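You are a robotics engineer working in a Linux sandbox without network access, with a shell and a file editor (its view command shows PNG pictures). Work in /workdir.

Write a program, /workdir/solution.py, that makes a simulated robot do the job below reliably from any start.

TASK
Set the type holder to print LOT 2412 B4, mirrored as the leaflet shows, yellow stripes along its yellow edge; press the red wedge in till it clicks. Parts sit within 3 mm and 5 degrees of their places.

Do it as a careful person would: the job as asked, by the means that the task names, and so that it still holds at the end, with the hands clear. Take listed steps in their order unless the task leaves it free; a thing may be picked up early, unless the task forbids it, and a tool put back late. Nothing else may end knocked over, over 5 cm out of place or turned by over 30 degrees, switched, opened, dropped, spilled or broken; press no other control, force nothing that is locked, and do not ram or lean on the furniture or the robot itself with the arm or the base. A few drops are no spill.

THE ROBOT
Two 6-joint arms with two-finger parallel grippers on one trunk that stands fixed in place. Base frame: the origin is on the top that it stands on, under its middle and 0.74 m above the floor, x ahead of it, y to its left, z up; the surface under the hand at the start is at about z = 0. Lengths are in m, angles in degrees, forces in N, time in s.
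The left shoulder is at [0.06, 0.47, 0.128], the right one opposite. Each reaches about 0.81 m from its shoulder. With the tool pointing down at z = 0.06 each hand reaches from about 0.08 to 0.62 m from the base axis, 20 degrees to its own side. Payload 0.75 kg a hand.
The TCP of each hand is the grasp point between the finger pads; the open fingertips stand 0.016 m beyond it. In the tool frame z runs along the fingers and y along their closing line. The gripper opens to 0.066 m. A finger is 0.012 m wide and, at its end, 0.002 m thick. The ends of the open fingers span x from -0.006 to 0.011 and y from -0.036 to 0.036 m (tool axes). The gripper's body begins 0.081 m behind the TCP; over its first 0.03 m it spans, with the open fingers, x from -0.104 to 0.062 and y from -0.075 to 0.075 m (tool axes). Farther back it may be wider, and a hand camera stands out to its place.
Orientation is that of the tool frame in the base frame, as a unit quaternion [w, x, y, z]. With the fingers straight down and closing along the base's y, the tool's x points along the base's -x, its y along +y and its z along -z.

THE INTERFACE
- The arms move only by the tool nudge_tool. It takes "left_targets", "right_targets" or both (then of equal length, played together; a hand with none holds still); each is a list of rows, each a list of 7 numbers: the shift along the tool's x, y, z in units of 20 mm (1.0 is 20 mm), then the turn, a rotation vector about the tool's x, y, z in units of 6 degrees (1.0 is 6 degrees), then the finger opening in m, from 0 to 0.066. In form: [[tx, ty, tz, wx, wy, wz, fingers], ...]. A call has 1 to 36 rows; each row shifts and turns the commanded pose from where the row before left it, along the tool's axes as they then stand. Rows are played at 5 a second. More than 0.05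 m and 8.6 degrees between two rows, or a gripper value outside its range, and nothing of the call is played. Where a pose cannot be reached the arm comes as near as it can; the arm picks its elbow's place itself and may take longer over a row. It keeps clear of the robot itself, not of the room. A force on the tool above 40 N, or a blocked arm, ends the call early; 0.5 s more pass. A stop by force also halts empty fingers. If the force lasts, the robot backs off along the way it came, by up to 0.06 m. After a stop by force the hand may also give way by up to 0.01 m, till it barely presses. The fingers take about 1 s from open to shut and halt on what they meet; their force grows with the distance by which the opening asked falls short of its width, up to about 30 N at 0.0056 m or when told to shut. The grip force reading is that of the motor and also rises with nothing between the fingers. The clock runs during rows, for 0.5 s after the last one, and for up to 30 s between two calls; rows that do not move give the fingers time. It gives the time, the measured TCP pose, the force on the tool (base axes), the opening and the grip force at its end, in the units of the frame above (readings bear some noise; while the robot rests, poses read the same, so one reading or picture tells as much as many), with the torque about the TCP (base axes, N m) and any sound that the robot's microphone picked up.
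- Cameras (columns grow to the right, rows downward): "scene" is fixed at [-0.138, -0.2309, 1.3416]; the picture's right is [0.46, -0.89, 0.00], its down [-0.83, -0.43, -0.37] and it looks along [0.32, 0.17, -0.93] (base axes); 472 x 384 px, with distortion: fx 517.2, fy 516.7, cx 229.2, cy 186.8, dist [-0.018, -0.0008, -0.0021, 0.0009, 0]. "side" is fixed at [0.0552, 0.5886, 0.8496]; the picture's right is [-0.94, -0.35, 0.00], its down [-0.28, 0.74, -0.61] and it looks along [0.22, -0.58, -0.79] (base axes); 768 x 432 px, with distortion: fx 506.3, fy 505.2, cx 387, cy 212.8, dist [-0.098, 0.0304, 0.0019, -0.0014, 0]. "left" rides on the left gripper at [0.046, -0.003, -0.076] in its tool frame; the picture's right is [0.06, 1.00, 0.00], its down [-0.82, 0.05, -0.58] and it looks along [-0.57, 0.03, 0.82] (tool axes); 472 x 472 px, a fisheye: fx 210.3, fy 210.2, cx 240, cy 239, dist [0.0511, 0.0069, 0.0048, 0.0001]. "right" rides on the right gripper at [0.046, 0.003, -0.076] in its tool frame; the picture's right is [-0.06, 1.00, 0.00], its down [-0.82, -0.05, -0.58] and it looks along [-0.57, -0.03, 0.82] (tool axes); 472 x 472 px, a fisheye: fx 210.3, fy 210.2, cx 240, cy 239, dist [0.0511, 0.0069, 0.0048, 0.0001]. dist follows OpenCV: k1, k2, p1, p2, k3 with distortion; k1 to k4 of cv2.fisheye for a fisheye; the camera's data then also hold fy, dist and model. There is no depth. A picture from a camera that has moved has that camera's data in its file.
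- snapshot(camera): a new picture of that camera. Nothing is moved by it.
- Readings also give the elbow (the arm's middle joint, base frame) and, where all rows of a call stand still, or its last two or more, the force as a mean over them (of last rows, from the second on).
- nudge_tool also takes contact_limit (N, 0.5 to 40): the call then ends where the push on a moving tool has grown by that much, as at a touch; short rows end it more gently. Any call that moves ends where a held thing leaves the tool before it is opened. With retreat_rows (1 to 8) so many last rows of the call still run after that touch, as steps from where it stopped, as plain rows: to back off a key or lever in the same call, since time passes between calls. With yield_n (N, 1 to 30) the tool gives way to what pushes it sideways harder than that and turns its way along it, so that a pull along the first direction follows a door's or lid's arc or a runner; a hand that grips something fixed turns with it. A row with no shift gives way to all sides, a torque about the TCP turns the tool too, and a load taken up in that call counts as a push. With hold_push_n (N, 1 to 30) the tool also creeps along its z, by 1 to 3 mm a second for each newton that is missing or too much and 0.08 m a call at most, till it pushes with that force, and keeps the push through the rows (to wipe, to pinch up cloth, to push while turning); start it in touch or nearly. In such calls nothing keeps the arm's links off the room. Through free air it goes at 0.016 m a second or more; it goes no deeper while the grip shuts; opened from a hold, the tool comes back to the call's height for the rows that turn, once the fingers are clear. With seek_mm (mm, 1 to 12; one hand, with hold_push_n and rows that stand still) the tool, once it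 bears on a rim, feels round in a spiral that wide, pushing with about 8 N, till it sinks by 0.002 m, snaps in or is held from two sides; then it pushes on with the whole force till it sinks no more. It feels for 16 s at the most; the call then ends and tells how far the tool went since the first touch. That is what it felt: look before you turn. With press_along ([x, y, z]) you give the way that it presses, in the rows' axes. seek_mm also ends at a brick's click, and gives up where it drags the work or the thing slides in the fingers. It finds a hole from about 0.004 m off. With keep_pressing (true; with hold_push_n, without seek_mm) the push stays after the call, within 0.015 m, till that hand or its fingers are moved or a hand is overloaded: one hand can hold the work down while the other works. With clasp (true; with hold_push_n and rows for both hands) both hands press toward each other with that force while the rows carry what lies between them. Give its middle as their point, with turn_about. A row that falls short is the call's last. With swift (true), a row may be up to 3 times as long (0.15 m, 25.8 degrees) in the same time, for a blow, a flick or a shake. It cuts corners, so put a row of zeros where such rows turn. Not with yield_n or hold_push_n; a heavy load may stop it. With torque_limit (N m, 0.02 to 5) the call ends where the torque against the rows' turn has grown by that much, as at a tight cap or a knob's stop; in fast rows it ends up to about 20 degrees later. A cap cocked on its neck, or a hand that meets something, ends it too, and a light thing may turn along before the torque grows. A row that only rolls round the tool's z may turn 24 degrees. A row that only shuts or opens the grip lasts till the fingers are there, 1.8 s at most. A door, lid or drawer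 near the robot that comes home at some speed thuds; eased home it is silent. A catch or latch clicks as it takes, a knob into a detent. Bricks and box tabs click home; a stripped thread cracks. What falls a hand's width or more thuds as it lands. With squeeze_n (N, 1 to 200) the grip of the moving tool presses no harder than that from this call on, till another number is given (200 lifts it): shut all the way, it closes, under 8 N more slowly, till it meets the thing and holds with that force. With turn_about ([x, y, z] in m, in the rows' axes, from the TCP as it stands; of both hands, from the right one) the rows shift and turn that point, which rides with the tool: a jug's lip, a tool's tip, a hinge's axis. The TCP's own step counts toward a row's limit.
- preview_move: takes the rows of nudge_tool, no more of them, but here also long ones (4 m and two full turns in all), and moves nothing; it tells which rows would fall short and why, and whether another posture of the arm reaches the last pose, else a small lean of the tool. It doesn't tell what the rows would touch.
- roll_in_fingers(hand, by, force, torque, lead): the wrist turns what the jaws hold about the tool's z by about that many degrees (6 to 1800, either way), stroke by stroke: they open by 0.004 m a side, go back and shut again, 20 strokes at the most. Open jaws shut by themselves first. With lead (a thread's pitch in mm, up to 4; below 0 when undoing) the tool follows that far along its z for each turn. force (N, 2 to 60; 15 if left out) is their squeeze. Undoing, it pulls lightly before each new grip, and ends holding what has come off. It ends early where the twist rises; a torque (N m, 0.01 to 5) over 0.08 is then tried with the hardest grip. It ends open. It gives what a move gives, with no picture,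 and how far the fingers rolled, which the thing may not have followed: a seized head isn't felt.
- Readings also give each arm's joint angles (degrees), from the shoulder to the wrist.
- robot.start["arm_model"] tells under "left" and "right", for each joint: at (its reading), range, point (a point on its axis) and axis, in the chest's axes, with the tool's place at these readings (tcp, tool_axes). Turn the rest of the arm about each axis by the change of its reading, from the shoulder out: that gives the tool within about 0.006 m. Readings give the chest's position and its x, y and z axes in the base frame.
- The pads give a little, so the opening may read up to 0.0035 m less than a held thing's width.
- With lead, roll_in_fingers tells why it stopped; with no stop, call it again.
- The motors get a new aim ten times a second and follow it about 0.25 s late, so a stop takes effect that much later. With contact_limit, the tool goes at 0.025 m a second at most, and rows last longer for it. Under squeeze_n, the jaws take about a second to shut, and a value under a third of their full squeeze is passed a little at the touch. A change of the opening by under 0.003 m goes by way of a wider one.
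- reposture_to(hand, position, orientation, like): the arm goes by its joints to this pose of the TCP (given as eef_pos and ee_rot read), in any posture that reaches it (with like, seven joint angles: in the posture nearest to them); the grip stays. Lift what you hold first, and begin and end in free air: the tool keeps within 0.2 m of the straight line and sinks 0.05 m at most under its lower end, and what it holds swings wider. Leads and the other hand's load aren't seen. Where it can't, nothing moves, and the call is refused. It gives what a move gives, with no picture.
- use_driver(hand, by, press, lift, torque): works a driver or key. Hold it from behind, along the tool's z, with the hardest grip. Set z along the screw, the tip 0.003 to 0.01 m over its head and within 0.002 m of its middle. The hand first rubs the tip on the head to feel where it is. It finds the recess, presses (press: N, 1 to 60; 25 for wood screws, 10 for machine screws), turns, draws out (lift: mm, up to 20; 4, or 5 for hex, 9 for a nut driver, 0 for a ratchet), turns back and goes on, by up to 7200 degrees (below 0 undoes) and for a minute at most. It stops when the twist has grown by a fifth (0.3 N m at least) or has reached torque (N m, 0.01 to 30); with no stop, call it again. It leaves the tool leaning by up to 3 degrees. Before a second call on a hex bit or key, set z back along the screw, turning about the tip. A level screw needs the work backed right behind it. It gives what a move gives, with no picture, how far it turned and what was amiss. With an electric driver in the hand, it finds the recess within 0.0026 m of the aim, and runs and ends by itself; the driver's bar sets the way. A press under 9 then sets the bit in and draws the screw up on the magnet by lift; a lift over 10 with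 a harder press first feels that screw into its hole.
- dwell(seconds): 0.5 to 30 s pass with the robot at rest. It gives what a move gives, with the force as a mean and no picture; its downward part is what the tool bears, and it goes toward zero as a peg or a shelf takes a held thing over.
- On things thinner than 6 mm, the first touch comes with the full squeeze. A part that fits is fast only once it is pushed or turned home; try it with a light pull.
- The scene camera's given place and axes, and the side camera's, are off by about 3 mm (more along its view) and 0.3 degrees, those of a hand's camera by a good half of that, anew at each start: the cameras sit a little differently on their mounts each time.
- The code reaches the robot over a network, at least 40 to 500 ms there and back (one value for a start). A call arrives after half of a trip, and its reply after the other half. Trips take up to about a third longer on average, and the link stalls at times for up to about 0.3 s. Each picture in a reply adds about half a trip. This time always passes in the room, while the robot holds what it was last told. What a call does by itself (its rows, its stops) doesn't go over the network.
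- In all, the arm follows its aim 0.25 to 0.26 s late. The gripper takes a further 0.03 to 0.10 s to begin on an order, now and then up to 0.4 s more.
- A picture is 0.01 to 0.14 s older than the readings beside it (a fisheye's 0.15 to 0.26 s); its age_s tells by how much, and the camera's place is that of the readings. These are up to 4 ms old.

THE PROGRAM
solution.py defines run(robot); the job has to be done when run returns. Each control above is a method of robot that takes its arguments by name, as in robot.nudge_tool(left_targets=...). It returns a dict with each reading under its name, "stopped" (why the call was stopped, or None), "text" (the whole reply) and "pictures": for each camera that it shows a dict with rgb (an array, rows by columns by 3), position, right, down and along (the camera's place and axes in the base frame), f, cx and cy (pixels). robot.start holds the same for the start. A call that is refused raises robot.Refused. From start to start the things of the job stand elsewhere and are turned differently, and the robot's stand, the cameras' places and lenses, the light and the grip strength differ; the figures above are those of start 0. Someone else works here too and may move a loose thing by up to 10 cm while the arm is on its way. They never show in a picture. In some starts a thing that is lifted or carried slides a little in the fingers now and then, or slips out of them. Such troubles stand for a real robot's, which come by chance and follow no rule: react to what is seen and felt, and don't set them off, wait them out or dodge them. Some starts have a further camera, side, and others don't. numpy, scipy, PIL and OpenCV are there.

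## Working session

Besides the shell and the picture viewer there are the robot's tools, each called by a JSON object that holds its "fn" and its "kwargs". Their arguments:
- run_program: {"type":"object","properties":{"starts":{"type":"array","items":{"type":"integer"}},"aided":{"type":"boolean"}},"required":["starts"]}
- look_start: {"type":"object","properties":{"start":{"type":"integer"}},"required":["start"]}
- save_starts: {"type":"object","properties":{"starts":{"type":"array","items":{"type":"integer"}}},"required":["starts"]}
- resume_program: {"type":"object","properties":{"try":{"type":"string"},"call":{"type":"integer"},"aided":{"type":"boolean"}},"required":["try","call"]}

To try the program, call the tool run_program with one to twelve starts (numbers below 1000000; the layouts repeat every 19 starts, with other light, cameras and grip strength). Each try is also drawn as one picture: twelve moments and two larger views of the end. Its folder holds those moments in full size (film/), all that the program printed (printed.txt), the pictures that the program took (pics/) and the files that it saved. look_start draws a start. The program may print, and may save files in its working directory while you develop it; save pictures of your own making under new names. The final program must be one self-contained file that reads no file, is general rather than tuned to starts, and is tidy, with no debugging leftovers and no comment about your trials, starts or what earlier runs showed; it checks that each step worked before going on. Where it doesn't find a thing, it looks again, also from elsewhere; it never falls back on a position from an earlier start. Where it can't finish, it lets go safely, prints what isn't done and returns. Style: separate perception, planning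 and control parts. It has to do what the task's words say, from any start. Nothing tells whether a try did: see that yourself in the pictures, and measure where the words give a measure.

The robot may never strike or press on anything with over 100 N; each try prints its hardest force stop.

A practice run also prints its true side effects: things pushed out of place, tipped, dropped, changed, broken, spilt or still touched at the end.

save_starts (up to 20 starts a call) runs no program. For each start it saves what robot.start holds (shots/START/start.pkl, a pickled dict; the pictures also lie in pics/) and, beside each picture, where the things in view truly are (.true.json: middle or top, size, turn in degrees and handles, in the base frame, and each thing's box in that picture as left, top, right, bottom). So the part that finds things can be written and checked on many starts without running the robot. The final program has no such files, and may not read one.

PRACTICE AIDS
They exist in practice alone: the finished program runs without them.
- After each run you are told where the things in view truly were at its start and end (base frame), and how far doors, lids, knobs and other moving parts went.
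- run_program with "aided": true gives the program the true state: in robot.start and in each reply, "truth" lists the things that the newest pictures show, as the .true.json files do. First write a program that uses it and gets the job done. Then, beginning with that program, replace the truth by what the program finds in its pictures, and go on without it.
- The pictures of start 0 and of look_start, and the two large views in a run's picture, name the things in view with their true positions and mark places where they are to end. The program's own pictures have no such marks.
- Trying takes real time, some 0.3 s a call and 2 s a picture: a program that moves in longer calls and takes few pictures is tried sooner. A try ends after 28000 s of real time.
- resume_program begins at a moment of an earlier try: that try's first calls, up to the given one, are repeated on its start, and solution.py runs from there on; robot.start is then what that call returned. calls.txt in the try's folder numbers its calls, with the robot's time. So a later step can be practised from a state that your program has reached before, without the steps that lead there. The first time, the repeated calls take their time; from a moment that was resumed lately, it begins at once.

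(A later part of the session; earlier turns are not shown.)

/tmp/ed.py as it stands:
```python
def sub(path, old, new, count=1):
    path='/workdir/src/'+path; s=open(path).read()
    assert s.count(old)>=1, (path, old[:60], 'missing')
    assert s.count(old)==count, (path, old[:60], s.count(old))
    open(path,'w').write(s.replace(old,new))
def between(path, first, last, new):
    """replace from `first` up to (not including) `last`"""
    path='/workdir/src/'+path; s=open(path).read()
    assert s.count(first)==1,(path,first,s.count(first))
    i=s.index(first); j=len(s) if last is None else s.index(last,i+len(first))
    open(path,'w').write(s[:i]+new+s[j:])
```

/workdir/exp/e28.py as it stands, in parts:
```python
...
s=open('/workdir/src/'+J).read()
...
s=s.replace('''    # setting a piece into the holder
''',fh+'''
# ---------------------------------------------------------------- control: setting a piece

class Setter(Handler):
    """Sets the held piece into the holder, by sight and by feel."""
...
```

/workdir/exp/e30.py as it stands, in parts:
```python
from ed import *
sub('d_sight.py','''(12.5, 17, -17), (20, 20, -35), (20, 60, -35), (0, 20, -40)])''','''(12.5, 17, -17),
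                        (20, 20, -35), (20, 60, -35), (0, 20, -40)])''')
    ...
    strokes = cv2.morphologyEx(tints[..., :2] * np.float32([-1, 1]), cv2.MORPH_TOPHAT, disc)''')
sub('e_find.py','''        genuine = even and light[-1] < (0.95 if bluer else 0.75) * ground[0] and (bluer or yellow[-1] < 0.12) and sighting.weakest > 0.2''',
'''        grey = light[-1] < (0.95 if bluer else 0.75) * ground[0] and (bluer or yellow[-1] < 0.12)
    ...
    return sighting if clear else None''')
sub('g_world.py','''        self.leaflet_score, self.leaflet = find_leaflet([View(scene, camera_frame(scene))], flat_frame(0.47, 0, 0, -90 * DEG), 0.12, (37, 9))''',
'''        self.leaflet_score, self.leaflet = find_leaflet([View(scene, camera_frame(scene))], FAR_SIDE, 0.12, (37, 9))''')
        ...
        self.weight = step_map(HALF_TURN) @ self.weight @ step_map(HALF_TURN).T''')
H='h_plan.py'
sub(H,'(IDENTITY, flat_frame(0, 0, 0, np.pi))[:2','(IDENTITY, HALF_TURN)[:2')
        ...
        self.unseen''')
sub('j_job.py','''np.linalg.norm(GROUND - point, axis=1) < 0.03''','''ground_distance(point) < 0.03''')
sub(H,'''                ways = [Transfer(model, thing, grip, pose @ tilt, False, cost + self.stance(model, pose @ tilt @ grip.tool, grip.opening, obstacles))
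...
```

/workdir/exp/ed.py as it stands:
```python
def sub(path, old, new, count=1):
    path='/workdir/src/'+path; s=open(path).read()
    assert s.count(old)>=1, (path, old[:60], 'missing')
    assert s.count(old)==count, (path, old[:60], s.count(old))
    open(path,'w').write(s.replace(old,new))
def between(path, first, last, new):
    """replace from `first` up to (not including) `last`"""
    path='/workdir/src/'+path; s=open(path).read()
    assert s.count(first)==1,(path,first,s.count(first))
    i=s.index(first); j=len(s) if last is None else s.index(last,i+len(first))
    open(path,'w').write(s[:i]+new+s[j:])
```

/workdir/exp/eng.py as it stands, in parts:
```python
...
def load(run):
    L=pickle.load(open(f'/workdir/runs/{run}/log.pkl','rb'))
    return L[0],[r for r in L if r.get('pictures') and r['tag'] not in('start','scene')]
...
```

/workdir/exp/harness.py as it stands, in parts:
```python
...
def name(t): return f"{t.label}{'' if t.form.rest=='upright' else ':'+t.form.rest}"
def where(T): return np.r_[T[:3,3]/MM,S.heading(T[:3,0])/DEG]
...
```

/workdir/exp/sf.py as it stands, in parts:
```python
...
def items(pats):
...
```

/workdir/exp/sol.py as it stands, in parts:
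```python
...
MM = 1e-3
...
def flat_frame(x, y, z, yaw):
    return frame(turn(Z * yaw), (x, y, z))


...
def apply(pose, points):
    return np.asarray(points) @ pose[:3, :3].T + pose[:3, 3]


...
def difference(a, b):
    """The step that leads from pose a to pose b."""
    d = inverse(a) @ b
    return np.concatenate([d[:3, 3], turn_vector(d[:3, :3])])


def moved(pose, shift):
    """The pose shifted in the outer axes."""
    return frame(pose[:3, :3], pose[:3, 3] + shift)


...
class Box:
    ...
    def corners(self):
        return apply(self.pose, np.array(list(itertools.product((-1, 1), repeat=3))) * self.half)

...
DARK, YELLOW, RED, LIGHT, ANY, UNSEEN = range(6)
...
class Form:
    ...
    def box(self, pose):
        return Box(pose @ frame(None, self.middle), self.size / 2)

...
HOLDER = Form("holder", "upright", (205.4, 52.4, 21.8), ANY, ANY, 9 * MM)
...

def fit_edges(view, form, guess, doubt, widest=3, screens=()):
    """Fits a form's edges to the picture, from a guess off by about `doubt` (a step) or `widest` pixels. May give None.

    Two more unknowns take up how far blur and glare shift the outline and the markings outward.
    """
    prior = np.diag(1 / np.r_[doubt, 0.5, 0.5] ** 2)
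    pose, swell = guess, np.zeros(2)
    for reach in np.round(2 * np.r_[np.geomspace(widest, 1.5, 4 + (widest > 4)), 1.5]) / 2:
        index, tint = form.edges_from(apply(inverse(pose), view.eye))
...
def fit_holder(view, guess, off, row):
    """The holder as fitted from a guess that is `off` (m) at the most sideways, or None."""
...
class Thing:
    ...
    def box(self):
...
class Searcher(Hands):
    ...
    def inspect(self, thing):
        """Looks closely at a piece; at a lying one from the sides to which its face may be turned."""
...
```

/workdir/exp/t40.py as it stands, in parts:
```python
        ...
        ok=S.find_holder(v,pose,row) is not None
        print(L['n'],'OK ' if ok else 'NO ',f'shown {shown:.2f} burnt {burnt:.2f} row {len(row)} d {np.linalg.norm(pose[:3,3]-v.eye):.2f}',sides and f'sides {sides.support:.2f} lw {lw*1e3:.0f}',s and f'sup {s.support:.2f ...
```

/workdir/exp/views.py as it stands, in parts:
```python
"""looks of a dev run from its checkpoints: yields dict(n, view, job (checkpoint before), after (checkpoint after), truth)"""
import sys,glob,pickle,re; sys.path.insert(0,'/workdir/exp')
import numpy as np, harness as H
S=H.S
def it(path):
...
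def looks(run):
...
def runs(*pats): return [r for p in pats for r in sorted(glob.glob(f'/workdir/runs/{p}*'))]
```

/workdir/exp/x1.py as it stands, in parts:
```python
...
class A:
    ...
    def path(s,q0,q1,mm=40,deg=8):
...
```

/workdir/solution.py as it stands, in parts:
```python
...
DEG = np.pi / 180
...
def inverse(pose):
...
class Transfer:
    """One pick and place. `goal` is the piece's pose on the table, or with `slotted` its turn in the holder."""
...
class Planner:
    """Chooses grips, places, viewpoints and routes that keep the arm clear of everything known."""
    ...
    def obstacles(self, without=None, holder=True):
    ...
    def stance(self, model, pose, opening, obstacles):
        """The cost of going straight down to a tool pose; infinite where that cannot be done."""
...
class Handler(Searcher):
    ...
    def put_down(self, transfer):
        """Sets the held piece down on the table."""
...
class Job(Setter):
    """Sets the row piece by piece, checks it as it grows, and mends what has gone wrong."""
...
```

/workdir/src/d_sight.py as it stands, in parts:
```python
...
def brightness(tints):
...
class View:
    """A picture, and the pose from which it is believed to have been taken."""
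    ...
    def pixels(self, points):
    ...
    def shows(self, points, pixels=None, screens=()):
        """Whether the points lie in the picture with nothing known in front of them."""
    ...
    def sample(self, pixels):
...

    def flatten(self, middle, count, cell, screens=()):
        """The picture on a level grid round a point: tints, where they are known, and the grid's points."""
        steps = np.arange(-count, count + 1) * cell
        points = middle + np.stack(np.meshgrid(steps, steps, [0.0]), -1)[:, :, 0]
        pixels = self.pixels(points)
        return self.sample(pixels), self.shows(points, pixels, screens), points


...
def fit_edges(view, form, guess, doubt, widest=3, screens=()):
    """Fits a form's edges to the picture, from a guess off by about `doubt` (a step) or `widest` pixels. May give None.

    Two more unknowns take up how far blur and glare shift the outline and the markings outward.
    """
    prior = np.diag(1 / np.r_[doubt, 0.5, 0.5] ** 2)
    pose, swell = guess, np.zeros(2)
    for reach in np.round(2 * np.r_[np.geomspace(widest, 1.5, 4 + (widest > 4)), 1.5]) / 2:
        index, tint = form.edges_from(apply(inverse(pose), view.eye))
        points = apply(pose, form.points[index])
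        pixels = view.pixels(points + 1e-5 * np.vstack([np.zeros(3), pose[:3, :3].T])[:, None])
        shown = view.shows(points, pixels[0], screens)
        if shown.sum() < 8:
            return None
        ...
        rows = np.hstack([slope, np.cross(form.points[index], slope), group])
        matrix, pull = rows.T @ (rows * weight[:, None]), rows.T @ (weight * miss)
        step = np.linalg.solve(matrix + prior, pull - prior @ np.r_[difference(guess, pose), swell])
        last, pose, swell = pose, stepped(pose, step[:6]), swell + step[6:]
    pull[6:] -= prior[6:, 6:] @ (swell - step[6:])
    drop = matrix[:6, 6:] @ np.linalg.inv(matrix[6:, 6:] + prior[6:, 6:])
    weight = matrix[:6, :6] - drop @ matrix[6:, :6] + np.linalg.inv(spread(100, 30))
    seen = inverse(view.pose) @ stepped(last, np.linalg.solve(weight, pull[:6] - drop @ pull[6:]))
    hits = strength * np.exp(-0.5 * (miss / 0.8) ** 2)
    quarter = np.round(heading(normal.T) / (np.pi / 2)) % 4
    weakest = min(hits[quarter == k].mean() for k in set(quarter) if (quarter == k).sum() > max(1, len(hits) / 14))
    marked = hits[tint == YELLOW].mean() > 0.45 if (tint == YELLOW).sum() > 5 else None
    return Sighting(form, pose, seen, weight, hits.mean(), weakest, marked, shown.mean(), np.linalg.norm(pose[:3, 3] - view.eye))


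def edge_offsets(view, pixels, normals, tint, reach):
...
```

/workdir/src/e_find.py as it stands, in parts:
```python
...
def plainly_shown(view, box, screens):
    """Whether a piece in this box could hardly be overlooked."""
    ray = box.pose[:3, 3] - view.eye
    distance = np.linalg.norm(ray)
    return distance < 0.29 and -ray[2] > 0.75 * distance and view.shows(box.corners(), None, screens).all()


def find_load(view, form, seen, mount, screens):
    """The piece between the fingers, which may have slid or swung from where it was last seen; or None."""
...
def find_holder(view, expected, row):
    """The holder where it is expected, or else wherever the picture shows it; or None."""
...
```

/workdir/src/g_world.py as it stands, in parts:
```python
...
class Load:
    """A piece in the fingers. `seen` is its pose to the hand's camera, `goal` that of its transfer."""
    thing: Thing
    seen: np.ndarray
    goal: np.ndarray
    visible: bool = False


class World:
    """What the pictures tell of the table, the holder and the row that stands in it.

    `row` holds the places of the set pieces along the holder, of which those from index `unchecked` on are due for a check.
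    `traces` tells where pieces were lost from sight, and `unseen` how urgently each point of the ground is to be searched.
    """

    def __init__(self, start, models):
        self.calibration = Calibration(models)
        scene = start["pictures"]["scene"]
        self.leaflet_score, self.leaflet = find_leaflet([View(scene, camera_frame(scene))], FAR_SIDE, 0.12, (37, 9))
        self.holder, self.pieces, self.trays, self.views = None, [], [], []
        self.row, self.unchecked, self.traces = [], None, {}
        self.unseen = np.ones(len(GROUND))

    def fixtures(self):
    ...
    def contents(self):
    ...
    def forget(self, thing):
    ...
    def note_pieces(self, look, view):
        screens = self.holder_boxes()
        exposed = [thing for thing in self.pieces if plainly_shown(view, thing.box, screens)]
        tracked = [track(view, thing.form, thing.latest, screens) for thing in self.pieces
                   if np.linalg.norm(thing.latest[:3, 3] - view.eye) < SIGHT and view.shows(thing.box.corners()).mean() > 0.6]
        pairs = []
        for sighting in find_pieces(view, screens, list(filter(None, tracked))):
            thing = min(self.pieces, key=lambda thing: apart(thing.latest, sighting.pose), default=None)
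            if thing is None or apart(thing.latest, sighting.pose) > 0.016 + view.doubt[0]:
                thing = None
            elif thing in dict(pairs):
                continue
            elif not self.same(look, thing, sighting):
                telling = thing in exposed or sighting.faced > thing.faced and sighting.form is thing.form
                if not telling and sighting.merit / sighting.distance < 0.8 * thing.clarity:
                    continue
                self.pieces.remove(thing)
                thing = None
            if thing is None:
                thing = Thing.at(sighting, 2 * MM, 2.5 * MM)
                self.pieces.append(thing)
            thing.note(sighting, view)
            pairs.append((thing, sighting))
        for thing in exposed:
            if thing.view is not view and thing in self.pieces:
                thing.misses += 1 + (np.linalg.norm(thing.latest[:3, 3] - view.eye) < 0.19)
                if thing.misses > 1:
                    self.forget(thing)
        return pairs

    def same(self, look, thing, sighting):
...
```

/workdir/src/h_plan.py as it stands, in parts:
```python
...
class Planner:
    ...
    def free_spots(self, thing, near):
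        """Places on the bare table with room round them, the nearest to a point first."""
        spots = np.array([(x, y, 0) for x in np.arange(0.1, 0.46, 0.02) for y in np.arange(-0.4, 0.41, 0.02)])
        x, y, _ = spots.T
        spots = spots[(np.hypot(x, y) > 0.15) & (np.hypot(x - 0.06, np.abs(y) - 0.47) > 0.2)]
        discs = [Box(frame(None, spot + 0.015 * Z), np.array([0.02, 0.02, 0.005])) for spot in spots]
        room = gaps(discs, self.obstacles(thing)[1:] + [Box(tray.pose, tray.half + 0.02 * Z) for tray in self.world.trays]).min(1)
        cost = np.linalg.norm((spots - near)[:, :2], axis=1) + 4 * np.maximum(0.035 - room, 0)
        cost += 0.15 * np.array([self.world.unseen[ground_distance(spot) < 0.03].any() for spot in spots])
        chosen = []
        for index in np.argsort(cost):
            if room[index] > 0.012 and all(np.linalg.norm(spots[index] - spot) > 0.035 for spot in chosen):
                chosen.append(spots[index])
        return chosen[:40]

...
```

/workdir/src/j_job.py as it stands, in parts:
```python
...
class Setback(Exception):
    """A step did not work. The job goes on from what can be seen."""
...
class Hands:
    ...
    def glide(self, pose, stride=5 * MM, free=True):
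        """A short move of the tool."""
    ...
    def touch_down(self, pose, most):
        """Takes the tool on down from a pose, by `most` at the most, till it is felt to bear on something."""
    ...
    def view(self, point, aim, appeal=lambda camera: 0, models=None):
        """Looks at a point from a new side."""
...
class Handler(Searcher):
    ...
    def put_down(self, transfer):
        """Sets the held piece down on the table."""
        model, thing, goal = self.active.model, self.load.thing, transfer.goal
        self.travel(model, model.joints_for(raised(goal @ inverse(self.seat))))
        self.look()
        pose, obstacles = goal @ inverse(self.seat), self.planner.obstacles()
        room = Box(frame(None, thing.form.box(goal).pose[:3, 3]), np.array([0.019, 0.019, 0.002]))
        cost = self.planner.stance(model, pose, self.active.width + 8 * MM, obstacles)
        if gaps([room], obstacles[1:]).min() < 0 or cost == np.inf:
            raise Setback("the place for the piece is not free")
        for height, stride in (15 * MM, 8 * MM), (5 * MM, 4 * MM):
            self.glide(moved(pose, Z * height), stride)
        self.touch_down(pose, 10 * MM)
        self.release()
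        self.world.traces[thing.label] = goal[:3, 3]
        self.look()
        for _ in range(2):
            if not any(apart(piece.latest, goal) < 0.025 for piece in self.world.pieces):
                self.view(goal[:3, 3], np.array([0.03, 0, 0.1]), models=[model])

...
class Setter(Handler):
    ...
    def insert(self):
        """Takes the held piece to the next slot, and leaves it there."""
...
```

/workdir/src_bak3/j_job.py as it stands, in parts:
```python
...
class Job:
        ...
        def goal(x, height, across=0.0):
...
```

```bash
cd /workdir && python3 - <<'EOF'
import sys; sys.path.insert(0,'exp')
from ed import *
sub('d_sight.py','''    def flatten(self, middle''','''    def burnt(self, pixels):
        """Whether glare has burnt the picture out to white at these pixels."""
        return brightness(self.sample(pixels)) > 272

    def flatten(self, middle''')
sub('d_sight.py','''    Two more unknowns take up how far blur and glare shift the outline and the markings outward.
''','''    Two more unknowns take up how far blur and glare shift the outline and the markings outward.
    The pale holder can burn out together with the table; there a missing edge speaks neither for it nor against it.
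''')
sub('d_sight.py','''    hits = strength * np.exp(-0.5 * (miss / 0.8) ** 2)
''','''    burnt = view.burnt(pixels[0]) & (form.kind == "holder")
    hits = np.maximum(strength * np.exp(-0.5 * (miss / 0.8) ** 2), 0.35 * burnt)
''')
sub('d_sight.py','''    marked = hits[tint == YELLOW].mean() > 0.45 if (tint == YELLOW).sum() > 5 else None
''','''    marked = hits[tint == YELLOW].mean() > 0.45 if (tint == YELLOW).sum() > 5 else None
    if not marked and burnt[tint == YELLOW].sum() > (tint == YELLOW).sum() / 2:
        marked = None
''')
sub('e_find.py','''    distance = np.linalg.norm(ray)
    return distance < 0.29 and -ray[2] > 0.75 * distance and view.shows(box.corners(), None, screens).all()
''','''    distance = np.linalg.norm(ray)
    if distance > 0.29 or -ray[2] < 0.75 * distance or not view.shows(box.corners(), None, screens).all():
        return False
    return view.burnt(view.pixels(Box(box.pose, box.half + 8 * MM * (X + Y)).corners())).mean() < 0.5
''')
sub('g_world.py','''    visible: bool = False
''','''    visible: bool = False
    balked: bool = False
''')
sub('g_world.py','''is to be searched.
    """
''','''is to be searched.
    `shunned` holds places where something may lie that has not been made out.
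    """
''')
sub('g_world.py','''        self.row, self.unchecked, self.traces = [], None, {}
''','''        self.row, self.unchecked, self.traces, self.shunned = [], None, {}, []
''')
sub('g_world.py','''                if thing.misses > 1:
                    self.forget(thing)
''','''                if thing.misses > 1:
                    self.shunned.append(thing.latest[:3, 3])
                    self.forget(thing)
''')
sub('h_plan.py','''        chosen = []
        for index in np.argsort(cost):''','''        cost += 0.15 * sum(np.linalg.norm((spots - place)[:, :2], axis=1) < 0.045 for place in self.world.shunned)
        chosen = []
        for index in np.argsort(cost):''')
sub('j_job.py','''            self.glide(moved(pose, Z * height), stride)
        self.touch_down(pose, 10 * MM)
''','''            self.glide(moved(pose, Z * height), stride)
            if self.active.force[2] > 5 and not self.load.balked:
                self.load.balked = True
                self.world.shunned.append(goal[:3, 3])
                raise Setback("something lies under the piece")
        self.touch_down(pose, 10 * MM)
''')
EOF
python3 build.py none && cat build.py | head -40 && cat > exp/t41.py <<'EOF'
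# holder fits: which are newly accepted, and how far off the run's final holder pose they are
import sys; sys.path.insert(0,'/workdir/exp')
from views import *
burnt=S.View.burnt
for run in runs(*sys.argv[1:]):
    n=old=new=0
    for L in looks(run):
        v,after=L['view'],L['after']; w=after.world
        if w.holder is None or L['n']<15: continue
        b=L['job'].world if L['job'] else None
        pose=w.holder.latest
        pts=S.apply(pose,S.HOLDER.points); shown=np.mean(v.shows(pts)&(np.linalg.norm(pts-v.eye,axis=1)<0.4))
        if shown<0.15 or (L['pic']['rgb'].min(2)>245).mean()<0.004: continue
        row=(b or w).contents()
        S.View.burnt=lambda s,p:np.zeros(len(p),bool)
        a=S.find_holder(v,pose,row)
        S.View.burnt=burnt
        c=S.find_holder(v,pose,row)
        n+=1; old+=a is not None; new+=c is not None
        if (a is None)!=(c is None) or a is not None and np.abs(S.difference(a.pose,c.pose)).max()>1e-4:
            f=lambda s:None if s is None else ((S.difference(pose,s.pose)/np.repeat([1e-3,S.DEG],3)).round(1).tolist(),round(float(s.support),2),s.marked)
            print(' ',L['name'],f'{shown:.2f}',f(a),f(c))
    print(run.split('/')[-1],n,old,new,flush=True)
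EOF
python3 exp/t41.py 026
```

```text
2398 lines
"""dev: build.py final | dev [options as python statements]"""
import glob,sys
src=''.join(open(f).read() for f in sorted(glob.glob('/workdir/src/[a-z]_*.py')))
open('/workdir/exp/sol.py','w').write(src)
if sys.argv[1]=='final': open('/workdir/solution.py','w').write(src)
elif sys.argv[1]=='dev': open('/workdir/solution.py','w').write(f"import sys\nsys.path.insert(0,'/workdir/exp')\nimport harness\ndef run(robot): harness.run(robot,{','.join(sys.argv[2:])})\n")
print(len(src.split('\n')),'lines')
  026_start1015:16 0.95 None ([4.2, -4.0, -0.5, -0.5, -0.9, -0.5], 0.57, None)
  026_start1015:19 0.84 None ([-3.1, 2.5, -2.2, -0.5, 0.5, 0.7], 0.5, np.True_)
  026_start1015:21 1.00 None ([-0.7, 0.9, 0.2, -0.2, 0.4, 0.1], 0.54, None)
  026_start1015:25 0.74 None ([0.2, -0.2, 1.2, 0.1, -0.3, 0.0], 0.57, None)
  026_start1015:27 0.73 None ([-0.0, -0.7, 2.0, -0.1, -0.2, -0.0], 0.59, None)
  026_start1015:28 1.00 None ([-0.7, -1.1, 0.2, -0.2, 0.2, 0.1], 0.55, np.True_)
  026_start1015:29 1.00 None ([0.3, -1.0, 0.2, -0.3, 0.1, 0.2], 0.55, None)
  026_start1015:31 0.72 None ([0.0, -0.3, 2.7, -0.5, 0.2, 0.1], 0.64, np.True_)
  026_start1015:33 0.72 None ([-0.0, -0.3, 2.0, -0.2, -0.2, 0.0], 0.58, None)
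  026_start1015:34 0.86 None ([0.2, 0.3, 1.5, -0.1, -0.5, 0.3], 0.53, None)
  026_start1015:35 0.86 None ([0.5, 0.2, 1.3, -0.0, -0.3, 0.3], 0.53, None)
  026_start1015:39 0.50 None ([-0.6, 1.6, 1.1, 0.9, -0.1, -0.2], 0.49, None)
  026_start1015:40 0.44 None ([-0.6, 0.9, 0.8, 0.9, 0.1, -0.4], 0.47, None)
  026_start1015:41 0.94 None ([-0.7, 0.0, 0.7, -0.3, 0.1, -0.1], 0.57, np.True_)
  026_start1015:42 1.00 None ([-0.7, 0.2, -0.5, -0.2, 0.3, -0.0], 0.44, None)
  026_start1015:43 0.97 None ([-1.5, 0.4, 0.5, 0.1, 0.2, -0.2], 0.57, np.True_)
  026_start1015:47 0.92 None ([0.7, 0.1, 1.5, -0.1, -0.6, -0.2], 0.58, np.True_)
  026_start1015:50 0.50 None ([0.5, 0.4, 0.3, 0.3, -0.5, -0.0], 0.45, None)
  026_start1015:51 0.97 None ([0.6, 0.5, 0.6, -0.2, 0.2, 0.1], 0.54, None)
  026_start1015:74 0.73 None ([0.5, 0.5, 0.3, 0.0, 0.2, -0.2], 0.58, np.True_)
  026_start1015:81 0.20 None ([1.2, -0.5, -0.8, 0.1, -0.1, 0.0], 0.47, None)
  026_start1015:82 0.19 None ([1.8, -0.6, -0.5, 0.6, -0.3, -0.8], 0.51, None)
  026_start1015:97 0.93 None ([-1.4, 2.8, -0.7, -0.3, -0.2, 0.1], 0.52, np.True_)
026_start1015 83 60 83
026_start14 65 64 64
```

```bash
cd /workdir && cat > exp/t42.py <<'EOF'
# false accepts of the holder at a wrong expected pose, old vs new
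import sys; sys.path.insert(0,'/workdir/exp')
from views import *
burnt=S.View.burnt; rng=np.random.default_rng(1)
for run in runs(*sys.argv[1:]):
    n=0; bad=[0,0]; good=[0,0]
    for L in looks(run):
        v,after=L['view'],L['after']; w=after.world
        if w.holder is None or L['n']<15: continue
        b=L['job'].world if L['job'] else None
        pose=w.holder.latest
        if (L['pic']['rgb'].min(2)>245).mean()<0.08: continue
        row=(b or w).contents()
        for k in range(4):
            a=rng.uniform(0,2*np.pi); r=rng.uniform(0.012,0.1)
            e=pose@S.flat_frame(r*np.cos(a),r*np.sin(a),0,rng.normal()*8*S.DEG*(k%2))
            pts=S.apply(e,S.HOLDER.points); shown=np.mean(v.shows(pts)&(np.linalg.norm(pts-v.eye,axis=1)<0.4))
            if shown<0.15: continue
            n+=1
            for i,f in enumerate([lambda s,p:np.zeros(len(p),bool),burnt]):
                S.View.burnt=f
                s=S.find_holder(v,e,row)
                if s is None: continue
                d=np.linalg.norm(S.difference(pose,s.pose)[:2])
                if d<0.007: good[i]+=1
                else:
                    bad[i]+=1; print(' ',i,L['name'],f'shown {shown:.2f} r {r*1e3:.0f} off',(S.difference(pose,s.pose)[:2]*1e3).round(),'moved',(S.difference(e,s.pose)[:2]*1e3).round(),round(float(s.support),2),round(float(s.weakest),2),s.marked,flush=True)
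    print(run.split('/')[-1],n,'bad',bad,'good',good,flush=True)
EOF
python3 exp/t42.py 026_start1015 | tail -60
```

```text
  1 026_start1015:15 shown 0.91 r 96 off [-81.0 -2.0] moved [14.0 5.0] 0.41 0.27 None
  1 026_start1015:15 shown 0.89 r 39 off [2.0 -13.0] moved [-35.0 1.0] 0.41 0.32 None
  1 026_start1015:16 shown 0.80 r 35 off [10.0 38.0] moved [-1.0 4.0] 0.42 0.33 None
  0 026_start1015:17 shown 0.79 r 76 off [-2.0 7.0] moved [-75.0 25.0] 0.46 0.19 True
  1 026_start1015:17 shown 0.79 r 76 off [-2.0 7.0] moved [-75.0 25.0] 0.46 0.19 True
  0 026_start1015:17 shown 0.97 r 26 off [-2.0 7.0] moved [2.0 -19.0] 0.46 0.19 True
  1 026_start1015:17 shown 0.97 r 26 off [-2.0 7.0] moved [2.0 -19.0] 0.46 0.19 True
  0 026_start1015:17 shown 0.84 r 67 off [-2.0 7.0] moved [-52.0 -37.0] 0.46 0.19 True
  1 026_start1015:17 shown 0.84 r 67 off [-2.0 7.0] moved [-52.0 -37.0] 0.46 0.19 True
  0 026_start1015:17 shown 1.00 r 93 off [-2.0 7.0] moved [75.0 61.0] 0.46 0.19 True
  1 026_start1015:17 shown 1.00 r 93 off [-2.0 7.0] moved [75.0 61.0] 0.46 0.19 True
  1 026_start1015:25 shown 0.74 r 37 off [13.0 41.0] moved [2.0 5.0] 0.4 0.28 None
  1 026_start1015:27 shown 0.75 r 38 off [8.0 -43.0] moved [-0.0 -6.0] 0.45 0.27 None
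  1 026_start1015:33 shown 0.75 r 26 off [-1.0 -10.0] moved [-25.0 -2.0] 0.41 0.35 None
  1 026_start1015:35 shown 0.87 r 65 off [43.0 41.0] moved [-10.0 5.0] 0.41 0.3 None
  1 026_start1015:39 shown 0.48 r 90 off [-146.0 21.0] moved [-58.0 0.0] 0.43 0.35 None
  1 026_start1015:47 shown 0.96 r 16 off [0.0 -12.0] moved [10.0 -0.0] 0.42 0.33 None
  1 026_start1015:51 shown 0.87 r 50 off [1.0 -8.0] moved [49.0 5.0] 0.4 0.35 None
  1 026_start1015:65 shown 0.81 r 21 off [1.0 -11.0] moved [-16.0 1.0] 0.45 0.35 None
  1 026_start1015:66 shown 0.38 r 14 off [0.0 -10.0] moved [-2.0 4.0] 0.44 0.35 None
  1 026_start1015:68 shown 0.79 r 40 off [-7.0 -42.0] moved [2.0 -2.0] 0.43 0.31 None
  1 026_start1015:71 shown 0.61 r 81 off [-22.0 -41.0] moved [50.0 -4.0] 0.47 0.28 None
  1 026_start1015:77 shown 0.81 r 50 off [42.0 -41.0] moved [11.0 -2.0] 0.4 0.3 None
  1 026_start1015:82 shown 0.31 r 50 off [-32.0 -38.0] moved [0.0 1.0] 0.41 0.3 None
  1 026_start1015:83 shown 0.78 r 50 off [32.0 -41.0] moved [-1.0 -3.0] 0.43 0.27 None
  1 026_start1015:94 shown 0.72 r 53 off [7.0 -48.0] moved [-11.0 1.0] 0.46 0.25 None
  1 026_start1015:95 shown 0.71 r 47 off [0.0 -10.0] moved [-46.0 0.0] 0.4 0.34 None
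  1 026_start1015:96 shown 0.87 r 13 off [-0.0 -11.0] moved [-7.0 0.0] 0.44 0.35 None
  0 026_start1015:98 shown 0.19 r 76 off [-77.0 -2.0] moved [-1.0 4.0] 0.49 0.46 True
  1 026_start1015:98 shown 0.19 r 76 off [-77.0 -2.0] moved [-1.0 4.0] 0.49 0.46 True
  1 026_start1015:100 shown 0.52 r 45 off [12.0 -37.0] moved [-16.0 -3.0] 0.45 0.32 None
  1 026_start1015:101 shown 0.42 r 34 off [11.0 8.0] moved [-21.0 -2.0] 0.45 0.35 True
  1 026_start1015:102 shown 0.80 r 100 off [-90.0 -41.0] moved [-2.0 7.0] 0.43 0.21 None
  1 026_start1015:109 shown 0.83 r 58 off [-34.0 -42.0] moved [4.0 3.0] 0.49 0.17 None
  1 026_start1015:122 shown 0.15 r 85 off [125.0 -12.0] moved [43.0 16.0] 0.42 0.35 None
026_start1015 312 bad [5, 30] good [128, 146]
```

```bash
cd /workdir && for n in 0.0 0.1 0.2; do sed "s/0.35 \* burnt/$n * burnt/" exp/sol.py > /tmp/sol_$n.py; done; sed -n 1,20p exp/harness.py | cut -c1-200; cat > exp/t43.py <<'EOF'
# true/false accepts of the holder for variants of fit_edges
import sys,re,inspect; sys.path.insert(0,'/workdir/exp')
from views import *
src=inspect.getsource(S.fit_edges); variants={}
for n in sys.argv[2:]:
    ns=dict(S.__dict__); exec(src.replace('0.35 * burnt',f'{n} * burnt') if n!='old' else src.replace('(form.kind == "holder")','False'),ns); variants[n]=ns['fit_edges']
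rng=np.random.default_rng(1); bad={n:0 for n in variants}; true={n:0 for n in variants}; N=T=0
for L in looks(sys.argv[1]):
    v,after=L['view'],L['after']; w=after.world
    if w.holder is None or L['n']<18: continue
    b=L['job'].world if L['job'] else None
    pose=w.holder.latest
    if (L['pic']['rgb'].min(2)>245).mean()<0.04: continue
    row=(b or w).contents()
    for k in range(5):
        a=rng.uniform(0,2*np.pi); r=rng.uniform(0.012,0.1)*(k>0)
        e=pose@S.flat_frame(r*np.cos(a),r*np.sin(a),0,rng.normal()*8*S.DEG*(k%2))
        pts=S.apply(e,S.HOLDER.points); shown=np.mean(v.shows(pts)&(np.linalg.norm(pts-v.eye,axis=1)<0.4))
        if shown<0.15: continue
        N+=k>0; T+=k==0
        for n,f in variants.items():
            S.fit_edges=f
            s=S.fit_holder(v,e,2.5e-3,row) or S.fit_holder(v,e,7e-3,row)
            if s is None:
                if k==0 and n!='old': print('  miss',n,L['n'])
                continue
            d=np.linalg.norm(S.difference(pose,s.pose)[:2])
            if d>0.008: bad[n]+=1; print('  bad',n,L['n'],f'shown {shown:.2f}',(S.difference(pose,s.pose)[:2]*1e3).round(),'moved',(S.difference(e,s.pose)[:2]*1e3).round(),round(float(s.support),2),s.marked)
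            elif k==0: true[n]+=1
print(N,bad,T,true)
EOF
python3 exp/t43.py 026_start1015 old 0.0 0.1 0.2 | tail -50
```

```text
import pickle,time,sys,traceback,shutil,os,copy
import numpy as np
import sol as S
from sol import MM,DEG
np.set_printoptions(precision=1,suppress=True,linewidth=220,formatter={'float':'{:.1f}'.format,'int':str})
NAMES={'letter l':'L','letter o':'O','letter t':'T','letter b':'B','figure one':'1','figure two':'2','figure four':'4','figure three':'3','figure five':'5','figure seven':'7','figure eight':'8','brass
def label(t):
    for k,v in NAMES.items():
        if t['name'].startswith(k+' '): return v
def tpose(t):
    T=S.flat_frame(*t['centre'][:2],t['foot_top_z'][0],t['yaw']*DEG)
    return T@S.frame(None,(0,-0.037,0)) if 'holder' in t['name'] else T
def readlog(path):
    out=[]
    with open(path,'rb') as f:
        while True:
            try: out.append(pickle.load(f))
            except Exception: return out
class Stop(BaseException): pass
class Logger:
  bad old 18 shown 0.43 [13.0 -6.0] moved [-24.0 8.0] 0.62 None
  bad 0.0 18 shown 0.43 [13.0 -6.0] moved [-24.0 8.0] 0.62 None
  bad 0.1 18 shown 0.43 [13.0 -6.0] moved [-24.0 8.0] 0.62 None
  bad 0.2 18 shown 0.43 [13.0 -6.0] moved [-24.0 8.0] 0.62 None
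  miss 0.0 34
  miss 0.0 35
  miss 0.0 39
  miss 0.0 40
  miss 0.0 42
  miss 0.1 42
  miss 0.2 42
  miss 0.0 50
  miss 0.1 50
  miss 0.2 50
  miss 0.0 74
  miss 0.0 81
  miss 0.0 82
  miss 0.1 82
  miss 0.0 97
  bad old 107 shown 0.28 [-52.0 1.0] moved [-1.0 -4.0] 0.61 True
  bad 0.0 107 shown 0.28 [-52.0 1.0] moved [-1.0 -4.0] 0.61 True
  bad 0.1 107 shown 0.28 [-52.0 1.0] moved [-1.0 -4.0] 0.61 True
  bad 0.2 107 shown 0.28 [-52.0 1.0] moved [-1.0 -4.0] 0.61 True
  bad old 108 shown 0.33 [-60.0 0.0] moved [2.0 5.0] 0.55 True
  bad 0.0 108 shown 0.33 [-60.0 0.0] moved [2.0 5.0] 0.55 True
  bad 0.1 108 shown 0.33 [-60.0 0.0] moved [2.0 5.0] 0.55 True
  bad 0.2 108 shown 0.33 [-60.0 0.0] moved [2.0 5.0] 0.55 True
  bad old 122 shown 0.18 [60.0 1.0] moved [-9.0 3.0] 0.56 True
  bad 0.0 122 shown 0.18 [60.0 1.0] moved [-9.0 3.0] 0.56 True
  bad 0.1 122 shown 0.18 [60.0 1.0] moved [-9.0 3.0] 0.56 True
  bad 0.2 122 shown 0.18 [60.0 1.0] moved [-9.0 3.0] 0.56 True
313 {'old': 4, '0.0': 4, '0.1': 4, '0.2': 4} 79 {'old': 57, '0.0': 69, '0.1': 76, '0.2': 77}
```

```bash
cd /workdir && python3 - <<'EOF'
import sys; sys.path.insert(0,'exp')
from ed import *
sub('d_sight.py','0.35 * burnt','0.1 * burnt')
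sub('d_sight.py','''there a missing edge speaks neither for it nor against it.''','''there a missing edge counts less against it.''')
sub('d_sight.py','''    marked = hits[tint == YELLOW].mean() > 0.45 if (tint == YELLOW).sum() > 5 else None
    if not marked and burnt[tint == YELLOW].sum() > (tint == YELLOW).sum() / 2:
        marked = None
''','''    stripe = tint == YELLOW
    marked = hits[stripe].mean() > 0.45 if stripe.sum() > 5 else None
    if not marked and burnt[stripe].sum() > stripe.sum() / 2:
        marked = None
''')
EOF
python3 build.py none && python3 exp/undef.py; sed -n 1,40p exp/smoke.py | cut -c1-180; diff src_bak6/d_sight.py src/d_sight.py; awk 'length>130' exp/sol.py | wc -l
```

```text
2399 lines
unused local x column 143
unused local y column 143
unused local slab column 143
unused local axis only_along 377
unused local dx coarse_poses 568
unused local dy coarse_poses 568
unused local y striped 801
unused local settled find_pieces 857
unused local pose row_boxes 910
unused local x coarse_holder 939
unused local y coarse_holder 939
unused local label labelled 1290
unused local aside hand_boxes 1451
unused local sides hand_boxes 1451
unused local without obstacles 1521
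unused local pose picks 1596
unused local grips picks 1596
unused local obstacles picks 1596
unused local form any_picks 1603
unused local spot lambda 1677
unused local camera lambda 1685
unused local start between 1802
unused local end between 1802
unused local inward rise 1925
unused local camera lambda 1955
unused local spot lambda 2149
unused globals {'LIGHT', 'run'}
attrs not defined {'sliding_window_view': 580, 'product': 1033, 'as_rotvec': 38, 'as_matrix': 263, 'stride_tricks': 580, 'start': 1752, 'findall': 1765, 'Refused': 1797, 'from_matrix': 38, 'nudge_tool': 1782, 'preview_move': 1796, 'snapshot': 1877, 'from_quat': 1759, 'group': 1800}
defs never read set()
# smoke test of the current build against an old log: smoke.py RUN [maxpics]; follows the log while the calls match
import sys; sys.path.insert(0,'/workdir/exp')
import harness as Hn,io
Hn.OUT=open('/tmp/smoke.txt','w')
Hn.run(Hn.Replay(Hn.readlog(f'/workdir/runs/{sys.argv[1]}/log.pkl')),write=False,maxpics=int(sys.argv[2]) if len(sys.argv)>2 else 999)
62a63,66
>     def burnt(self, pixels):
>         """Whether glare has burnt the picture out to white at these pixels."""
>         return brightness(self.sample(pixels)) > 272
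> 
167a172
>     The pale holder can burn out together with the table; there a missing edge counts less against it.
196c201,202
<     hits = strength * np.exp(-0.5 * (miss / 0.8) ** 2)
---
>     burnt = view.burnt(pixels[0]) & (form.kind == "holder")
>     hits = np.maximum(strength * np.exp(-0.5 * (miss / 0.8) ** 2), 0.1 * burnt)
199c205,208
<     marked = hits[tint == YELLOW].mean() > 0.45 if (tint == YELLOW).sum() > 5 else None
---
>     stripe = tint == YELLOW
>     marked = hits[stripe].mean() > 0.45 if stripe.sum() > 5 else None
>     if not marked and burnt[stripe].sum() > stripe.sum() / 2:
>         marked = None
0
```

```bash
cd /workdir && (timeout 500 python3 exp/smoke.py 023_start107 70 2>&1 | tail -3 | cut -c1-200; tail -3 /tmp/smoke.txt | cut -c1-200); grep -n "^def run" -A45 exp/harness.py | cut -c1-220; cat exp/drop.py | cut -c1-200
```

```text
[257] STOP maxpics
[257] end real 69s cpu 101s pics 70
[257 530s] look#70 look_a l [317 48 57] d=0.4/0.15  H[314.6 51.2 -0.0 -57.2] load seat[-0.6 0.2 26.0] p1 inH[4.3 -0.2 31.2 0.5] err[0.5 1.1 0.2] tilt 0/1
[257 530s] PRINT STOP maxpics
[257 530s] PRINT end real 69s cpu 101s pics 70
121:def run(robot,resume=None,write=True,patch=None,**opt):
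122-    global R,JOB,OUT
123-    if write: OUT=open('trace.txt','w')
124-    OPT.update(opt)
125-    if write: shutil.copy(S.__file__,'sol.py')
126-    if patch: exec(open(patch).read(),globals())
127-    if resume:
128-        R=Logger(robot,n=resume[1],write=write); JOB=U(open(f'/workdir/runs/{resume[0]}/ck{resume[1]}.pkl','rb')).load(); upgrade(JOB); S.Job=lambda r:JOB
129-    else:
130-        R=Logger(robot,write=write)
131-        def make(r):
132-            global JOB
133-            JOB=OLD(r); return JOB
134-        S.Job=make
135-    try: S.run(R)
136-    except Stop as e: echo('STOP',e)
137-    except Exception: traceback.print_exc(file=sys.stdout)
138-    echo(f'end real {time.time()-R.t0:.0f}s cpu {time.process_time():.0f}s pics {R.pics}')
# dev patch: lets pieces fall near their slots, once each
DROPS=dict.fromkeys(OPT.get('drops',(1,2,3)),True); RNG=None
_las=S.Job.look_at_slot
def las(job,*a,**k):
    global RNG
    n=len(job.world.row); arm=job.active
    if RNG is None: RNG=np.random.default_rng(int(abs(R.start['right_eef_pos'][0])*1e4)+OPT.get('seed',0))
    if DROPS.pop(n,False):
        d=np.array([RNG.uniform(-45,15),RNG.normal(0,OPT.get('dy',14)),0])*MM; lab=job.load.thing.label
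        try: job.glide(S.moved(arm.pose,job.world.holder.latest[:3,:3]@d-S.Z*RNG.uniform(0,.02)),.01)
        except S.Setback: pass
        say('DROP',lab,d[:2]/MM); arm.set_fingers(.034); arm.set_fingers(0); r=R.dwell(seconds=.5)
        hs=[h for h in r['truth'] if 'holder' in h['name']]
        if hs:
            say('FELL',[(label(t),(S.apply(S.inverse(tpose(hs[0])),t['centre'])*1e3).round().astype(int).tolist(),t['tilt']) for t in r['truth'] if label(t)==lab and np.linalg.norm(np.array(t['centre'
        job.follow([(arm.joints,.01)])
    return _las(job,*a,**k)
S.Job.look_at_slot=las
```

```bash
cd /workdir && cat > exp/blind.py <<'EOF'
# dev patch: the first piece is put down on another one that the program is blind to
ONCE=[True]
_ins=S.Job.insert
def ins(job):
    if not ONCE: return _ins(job)
    ONCE.pop(); w=job.world; arm=job.active; pl=job.planner
    for t in sorted(w.pieces,key=lambda t:np.linalg.norm(t.latest[:2,3]-(0.28,0.1*np.sign(arm.model.shoulder[1])))):
        for yaw in np.arange(12)*30*DEG:
            goal=S.flat_frame(*t.latest[:2,3]+(0.003,0.002),0,yaw)
            if pl.stance(arm.model,goal@S.inverse(job.seat),arm.width+.012,pl.obstacles(t))<2:
                say('BLIND to',name(t),where(t.latest)); spot=t.latest[:3,3].copy()
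                _ob=S.Planner.obstacles
                def ob(p,without=None,holder=True):
                    return [b for b in _ob(p,without,holder) if np.linalg.norm(b.pose[:2,3]-spot[:2])>0.012]
                S.Planner.obstacles=ob
                try: return job.put_down(S.Transfer(arm.model,job.load.thing,None,goal,False,0))
                finally: S.Planner.obstacles=_ob; w.pieces[:]=[x for x in w.pieces if np.linalg.norm(x.latest[:2,3]-spot[:2])>0.012]
    return _ins(job)
S.Job.insert=ins
EOF
python3 build.py dev maxset=1 maxpics=70 "patch='/workdir/exp/blind.py'" && cat solution.py
```

```text
2399 lines
import sys
sys.path.insert(0,'/workdir/exp')
import harness
def run(robot): harness.run(robot,maxset=1,maxpics=70,patch='/workdir/exp/blind.py')
```

{"fn": "run_program", "kwargs": {"starts": [1015,107], "aided": true}}

```text
start 1015: the program ran to its end; ended at 167 s after 56 calls; force stops 0; side effects: type is still touched; picture: runs/027_start1015/film.png
truly, at the start (base frame, m): type holder middle [0.335, -0.09, 0.011], turned -90.0 degrees; letter l type middle [0.459, -0.462, 0.011], turned -160.0 degrees; letter o type middle [0.164, 0.31, 0.011], turned 61.0 degrees; letter t type middle [0.428, 0.044, 0.011], turned -116.0 degrees; brass space middle [0.239, -0.027, 0.009], turned -69.0 degrees; figure two type middle [0.168, -0.006, 0.011], turned 45.0 degrees; figure four type middle [0.203, -0.1, 0.011], turned -5.0 degrees; figure one type middle [0.529, 0.193, 0.011], turned 38.0 degrees; figure two type middle [0.135, -0.28, 0.011], turned 54.0 degrees; brass space middle [0.147, 0.057, 0.009], turned -16.0 degrees; letter b type middle [0.134, 0.144, 0.011], turned 98.0 degrees; figure four type middle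 [0.432, -0.086, 0.011], turned -44.0 degrees; lock wedge middle [0.206, -0.161, 0.013], turned -134.0 degrees; figure eight type middle [0.281, 0.105, 0.016], turned -90.0 degrees; figure seven type middle [0.343, 0.145, 0.016], turned -90.0 degrees; type case middle [0.312, 0.165, 0.005], turned -90.0 degrees
truly, at the end (base frame, m): type holder middle [0.335, -0.09, 0.011], turned -90.0 degrees; letter l type middle [0.211, -0.092, 0.033], turned -1.0 degrees; letter o type middle [0.164, 0.31, 0.011], turned 61.0 degrees; letter t type middle [0.428, 0.044, 0.011], turned -116.0 degrees; brass space middle [0.239, -0.027, 0.009], turned -69.0 degrees; figure two type middle [0.168, -0.006, 0.011], turned 45.0 degrees; figure four type middle [0.205, -0.095, 0.011], turned -5.0 degrees; figure one type middle [0.529, 0.193, 0.011], turned 38.0 degrees; figure two type middle [0.135, -0.28, 0.011], turned 54.0 degrees; brass space middle [0.147, 0.057, 0.009], turned -16.0 degrees; letter b type middle [0.134, 0.144, 0.011], turned 98.0 degrees; figure four type middle [0.432, -0.086, 0.011], turned -44.0 degrees; lock wedge middle [0.206, -0.161, 0.013], turned -134.0 degrees; figure three type middle [0.281, -0.285, 0.016], turned -90.0 degrees; figure eight type middle [0.281, 0.105, 0.016], turned -90.0 degrees; figure seven type middle [0.343, 0.145, 0.016], turned -90.0 degrees
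[56] Trying again: something lies under the piece
[56] STOP maxset
[56] end real 179s cpu 37s pics 24

start 107: the program ran to its end; ended at 179 s after 62 calls; force stops 0; side effects: type is still touched; picture: runs/027_start107/film.png
truly, at the start (base frame, m): type holder middle [0.342, 0.068, 0.011], turned -57.0 degrees; letter l type middle [0.183, -0.319, 0.011], turned -68.0 degrees; letter o type middle [0.485, 0.32, 0.011], turned 55.0 degrees; letter t type middle [0.452, 0.252, 0.011], turned -8.0 degrees; brass space middle [0.122, 0.155, 0.009], turned -146.0 degrees; figure two type middle [0.206, -0.098, 0.011], turned 10.0 degrees; figure four type middle [0.188, 0.024, 0.011], turned -29.0 degrees; figure one type middle [0.213, 0.487, 0.011], turned -178.0 degrees; figure two type middle [0.436, -0.218, 0.011], turned 85.0 degrees; brass space middle [0.225, 0.333, 0.009], turned -170.0 degrees; letter b type middle [0.133, 0.269, 0.011], turned -127.0 degrees; figure four type middle [0.474, -0.172, 0.011], turned 94.0 degrees; lock wedge middle [0.103, -0.109, 0.013], turned -4.0 degrees; figure three type middle [0.281, -0.135, 0.016], turned -90.0 degrees; figure seven type middle [0.343, 0.295, 0.016], turned -90.0 degrees; figure eight type middle [0.281, 0.255, 0.016], turned -90.0 degrees
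truly, at the end (base frame, m): type holder middle [0.342, 0.068, 0.011], turned -57.0 degrees; letter l type middle [0.286, -0.132, 0.038], turned 0.0 degrees; letter o type middle [0.485, 0.32, 0.011], turned 55.0 degrees; letter t type middle [0.452, 0.252, 0.011], turned -8.0 degrees; brass space middle [0.122, 0.155, 0.009], turned -146.0 degrees; figure two type middle [0.206, -0.098, 0.011], turned 10.0 degrees; figure four type middle [0.188, 0.024, 0.011], turned -29.0 degrees; figure one type middle [0.213, 0.487, 0.011], turned -178.0 degrees; figure two type middle [0.436, -0.218, 0.011], turned 85.0 degrees; brass space middle [0.225, 0.333, 0.009], turned -170.0 degrees; letter b type middle [0.133, 0.269, 0.011], turned -127.0 degrees; figure four type middle [0.474, -0.172, 0.011], turned 94.0 degrees; lock wedge middle [0.103, -0.109, 0.013], turned -4.0 degrees; figure three type middle [0.281, -0.135, 0.016], turned -90.0 degrees; type case middle [0.312, -0.195, 0.005], turned -90.0 degrees; figure five type middle [0.281, -0.215, 0.016], turned -90.0 degrees
[62] Trying again: something lies under the piece
[62] STOP maxset
[62] end real 194s cpu 40s pics 27
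```

```bash
cd /workdir && python3 build.py dev maxset=4 maxpics=42 "patch='/workdir/exp/blind.py'"
```

```text
2399 lines
```

{"fn": "run_program", "kwargs": {"starts": [1015,107], "aided": true}}

```text
start 1015: the program ran to its end; ended at 347 s after 162 calls; force stops 0; side effects: none; picture: runs/028_start1015/film.png
truly, at the start (base frame, m): type holder middle [0.335, -0.09, 0.011], turned -90.0 degrees; letter l type middle [0.459, -0.462, 0.011], turned -160.0 degrees; letter o type middle [0.164, 0.31, 0.011], turned 61.0 degrees; letter t type middle [0.428, 0.044, 0.011], turned -116.0 degrees; brass space middle [0.239, -0.027, 0.009], turned -69.0 degrees; figure two type middle [0.168, -0.006, 0.011], turned 45.0 degrees; figure four type middle [0.203, -0.1, 0.011], turned -5.0 degrees; figure one type middle [0.529, 0.193, 0.011], turned 38.0 degrees; figure two type middle [0.135, -0.28, 0.011], turned 54.0 degrees; brass space middle [0.147, 0.057, 0.009], turned -16.0 degrees; letter b type middle [0.134, 0.144, 0.011], turned 98.0 degrees; figure four type middle [0.432, -0.086, 0.011], turned -44.0 degrees; lock wedge middle [0.206, -0.161, 0.013], turned -134.0 degrees; figure eight type middle [0.281, 0.105, 0.016], turned -90.0 degrees; figure seven type middle [0.343, 0.145, 0.016], turned -90.0 degrees; type case middle [0.312, 0.165, 0.005], turned -90.0 degrees
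truly, at the end (base frame, m): type holder middle [0.335, -0.09, 0.011], turned -90.0 degrees; letter l type middle [0.297, -0.172, 0.025], turned -89.0 degrees; letter o type middle [0.137, -0.083, 0.011], turned 60.0 degrees; letter t type middle [0.428, 0.044, 0.011], turned -116.0 degrees; brass space middle [0.239, -0.027, 0.009], turned -69.0 degrees; figure two type middle [0.168, -0.006, 0.011], turned 45.0 degrees; figure four type middle [0.204, -0.094, 0.011], turned -5.0 degrees; figure one type middle [0.529, 0.193, 0.011], turned 38.0 degrees; figure two type middle [0.135, -0.28, 0.011], turned 54.0 degrees; brass space middle [0.147, 0.057, 0.009], turned -16.0 degrees; letter b type middle [0.134, 0.144, 0.011], turned 98.0 degrees; figure four type middle [0.432, -0.086, 0.011], turned -44.0 degrees; lock wedge middle [0.206, -0.161, 0.013], turned -134.0 degrees; figure eight type middle [0.281, 0.105, 0.016], turned -90.0 degrees; figure three type middle [0.281, -0.285, 0.016], turned -90.0 degrees; type case middle [0.312, 0.165, 0.005], turned -90.0 degrees
[64] Trying again: something lies under the piece
[162] STOP maxpics
[162] end real 396s cpu 58s pics 42

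start 107: the program ran to its end; ended at 292 s after 127 calls; force stops 0; side effects: none; picture: runs/028_start107/film.png
truly, at the start (base frame, m): type holder middle [0.342, 0.068, 0.011], turned -57.0 degrees; letter l type middle [0.183, -0.319, 0.011], turned -68.0 degrees; letter o type middle [0.485, 0.32, 0.011], turned 55.0 degrees; letter t type middle [0.452, 0.252, 0.011], turned -8.0 degrees; brass space middle [0.122, 0.155, 0.009], turned -146.0 degrees; figure two type middle [0.206, -0.098, 0.011], turned 10.0 degrees; figure four type middle [0.188, 0.024, 0.011], turned -29.0 degrees; figure one type middle [0.213, 0.487, 0.011], turned -178.0 degrees; figure two type middle [0.436, -0.218, 0.011], turned 85.0 degrees; brass space middle [0.225, 0.333, 0.009], turned -170.0 degrees; letter b type middle [0.133, 0.269, 0.011], turned -127.0 degrees; figure four type middle [0.474, -0.172, 0.011], turned 94.0 degrees; lock wedge middle [0.103, -0.109, 0.013], turned -4.0 degrees; figure three type middle [0.281, -0.135, 0.016], turned -90.0 degrees; figure seven type middle [0.343, 0.295, 0.016], turned -90.0 degrees; figure eight type middle [0.281, 0.255, 0.016], turned -90.0 degrees
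truly, at the end (base frame, m): type holder middle [0.342, 0.068, 0.011], turned -57.0 degrees; letter l type middle [0.355, -0.022, 0.025], turned -57.0 degrees; letter o type middle [0.346, -0.009, 0.025], turned -57.0 degrees; letter t type middle [0.452, 0.252, 0.011], turned -8.0 degrees; brass space middle [0.122, 0.155, 0.009], turned -146.0 degrees; figure two type middle [0.206, -0.098, 0.011], turned 10.0 degrees; figure four type middle [0.188, 0.024, 0.011], turned -29.0 degrees; figure one type middle [0.213, 0.487, 0.011], turned -178.0 degrees; figure two type middle [0.436, -0.218, 0.011], turned 85.0 degrees; brass space middle [0.225, 0.333, 0.009], turned -170.0 degrees; letter b type middle [0.133, 0.269, 0.011], turned -127.0 degrees; figure four type middle [0.474, -0.172, 0.011], turned 94.0 degrees; lock wedge middle [0.103, -0.109, 0.013], turned -4.0 degrees; figure three type middle [0.281, -0.135, 0.016], turned -90.0 degrees; type case middle [0.312, -0.195, 0.005], turned -90.0 degrees; figure five type middle [0.281, -0.215, 0.016], turned -90.0 degrees
[62] Trying again: something lies under the piece
[127] STOP maxpics
[127] end real 355s cpu 51s pics 42
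```

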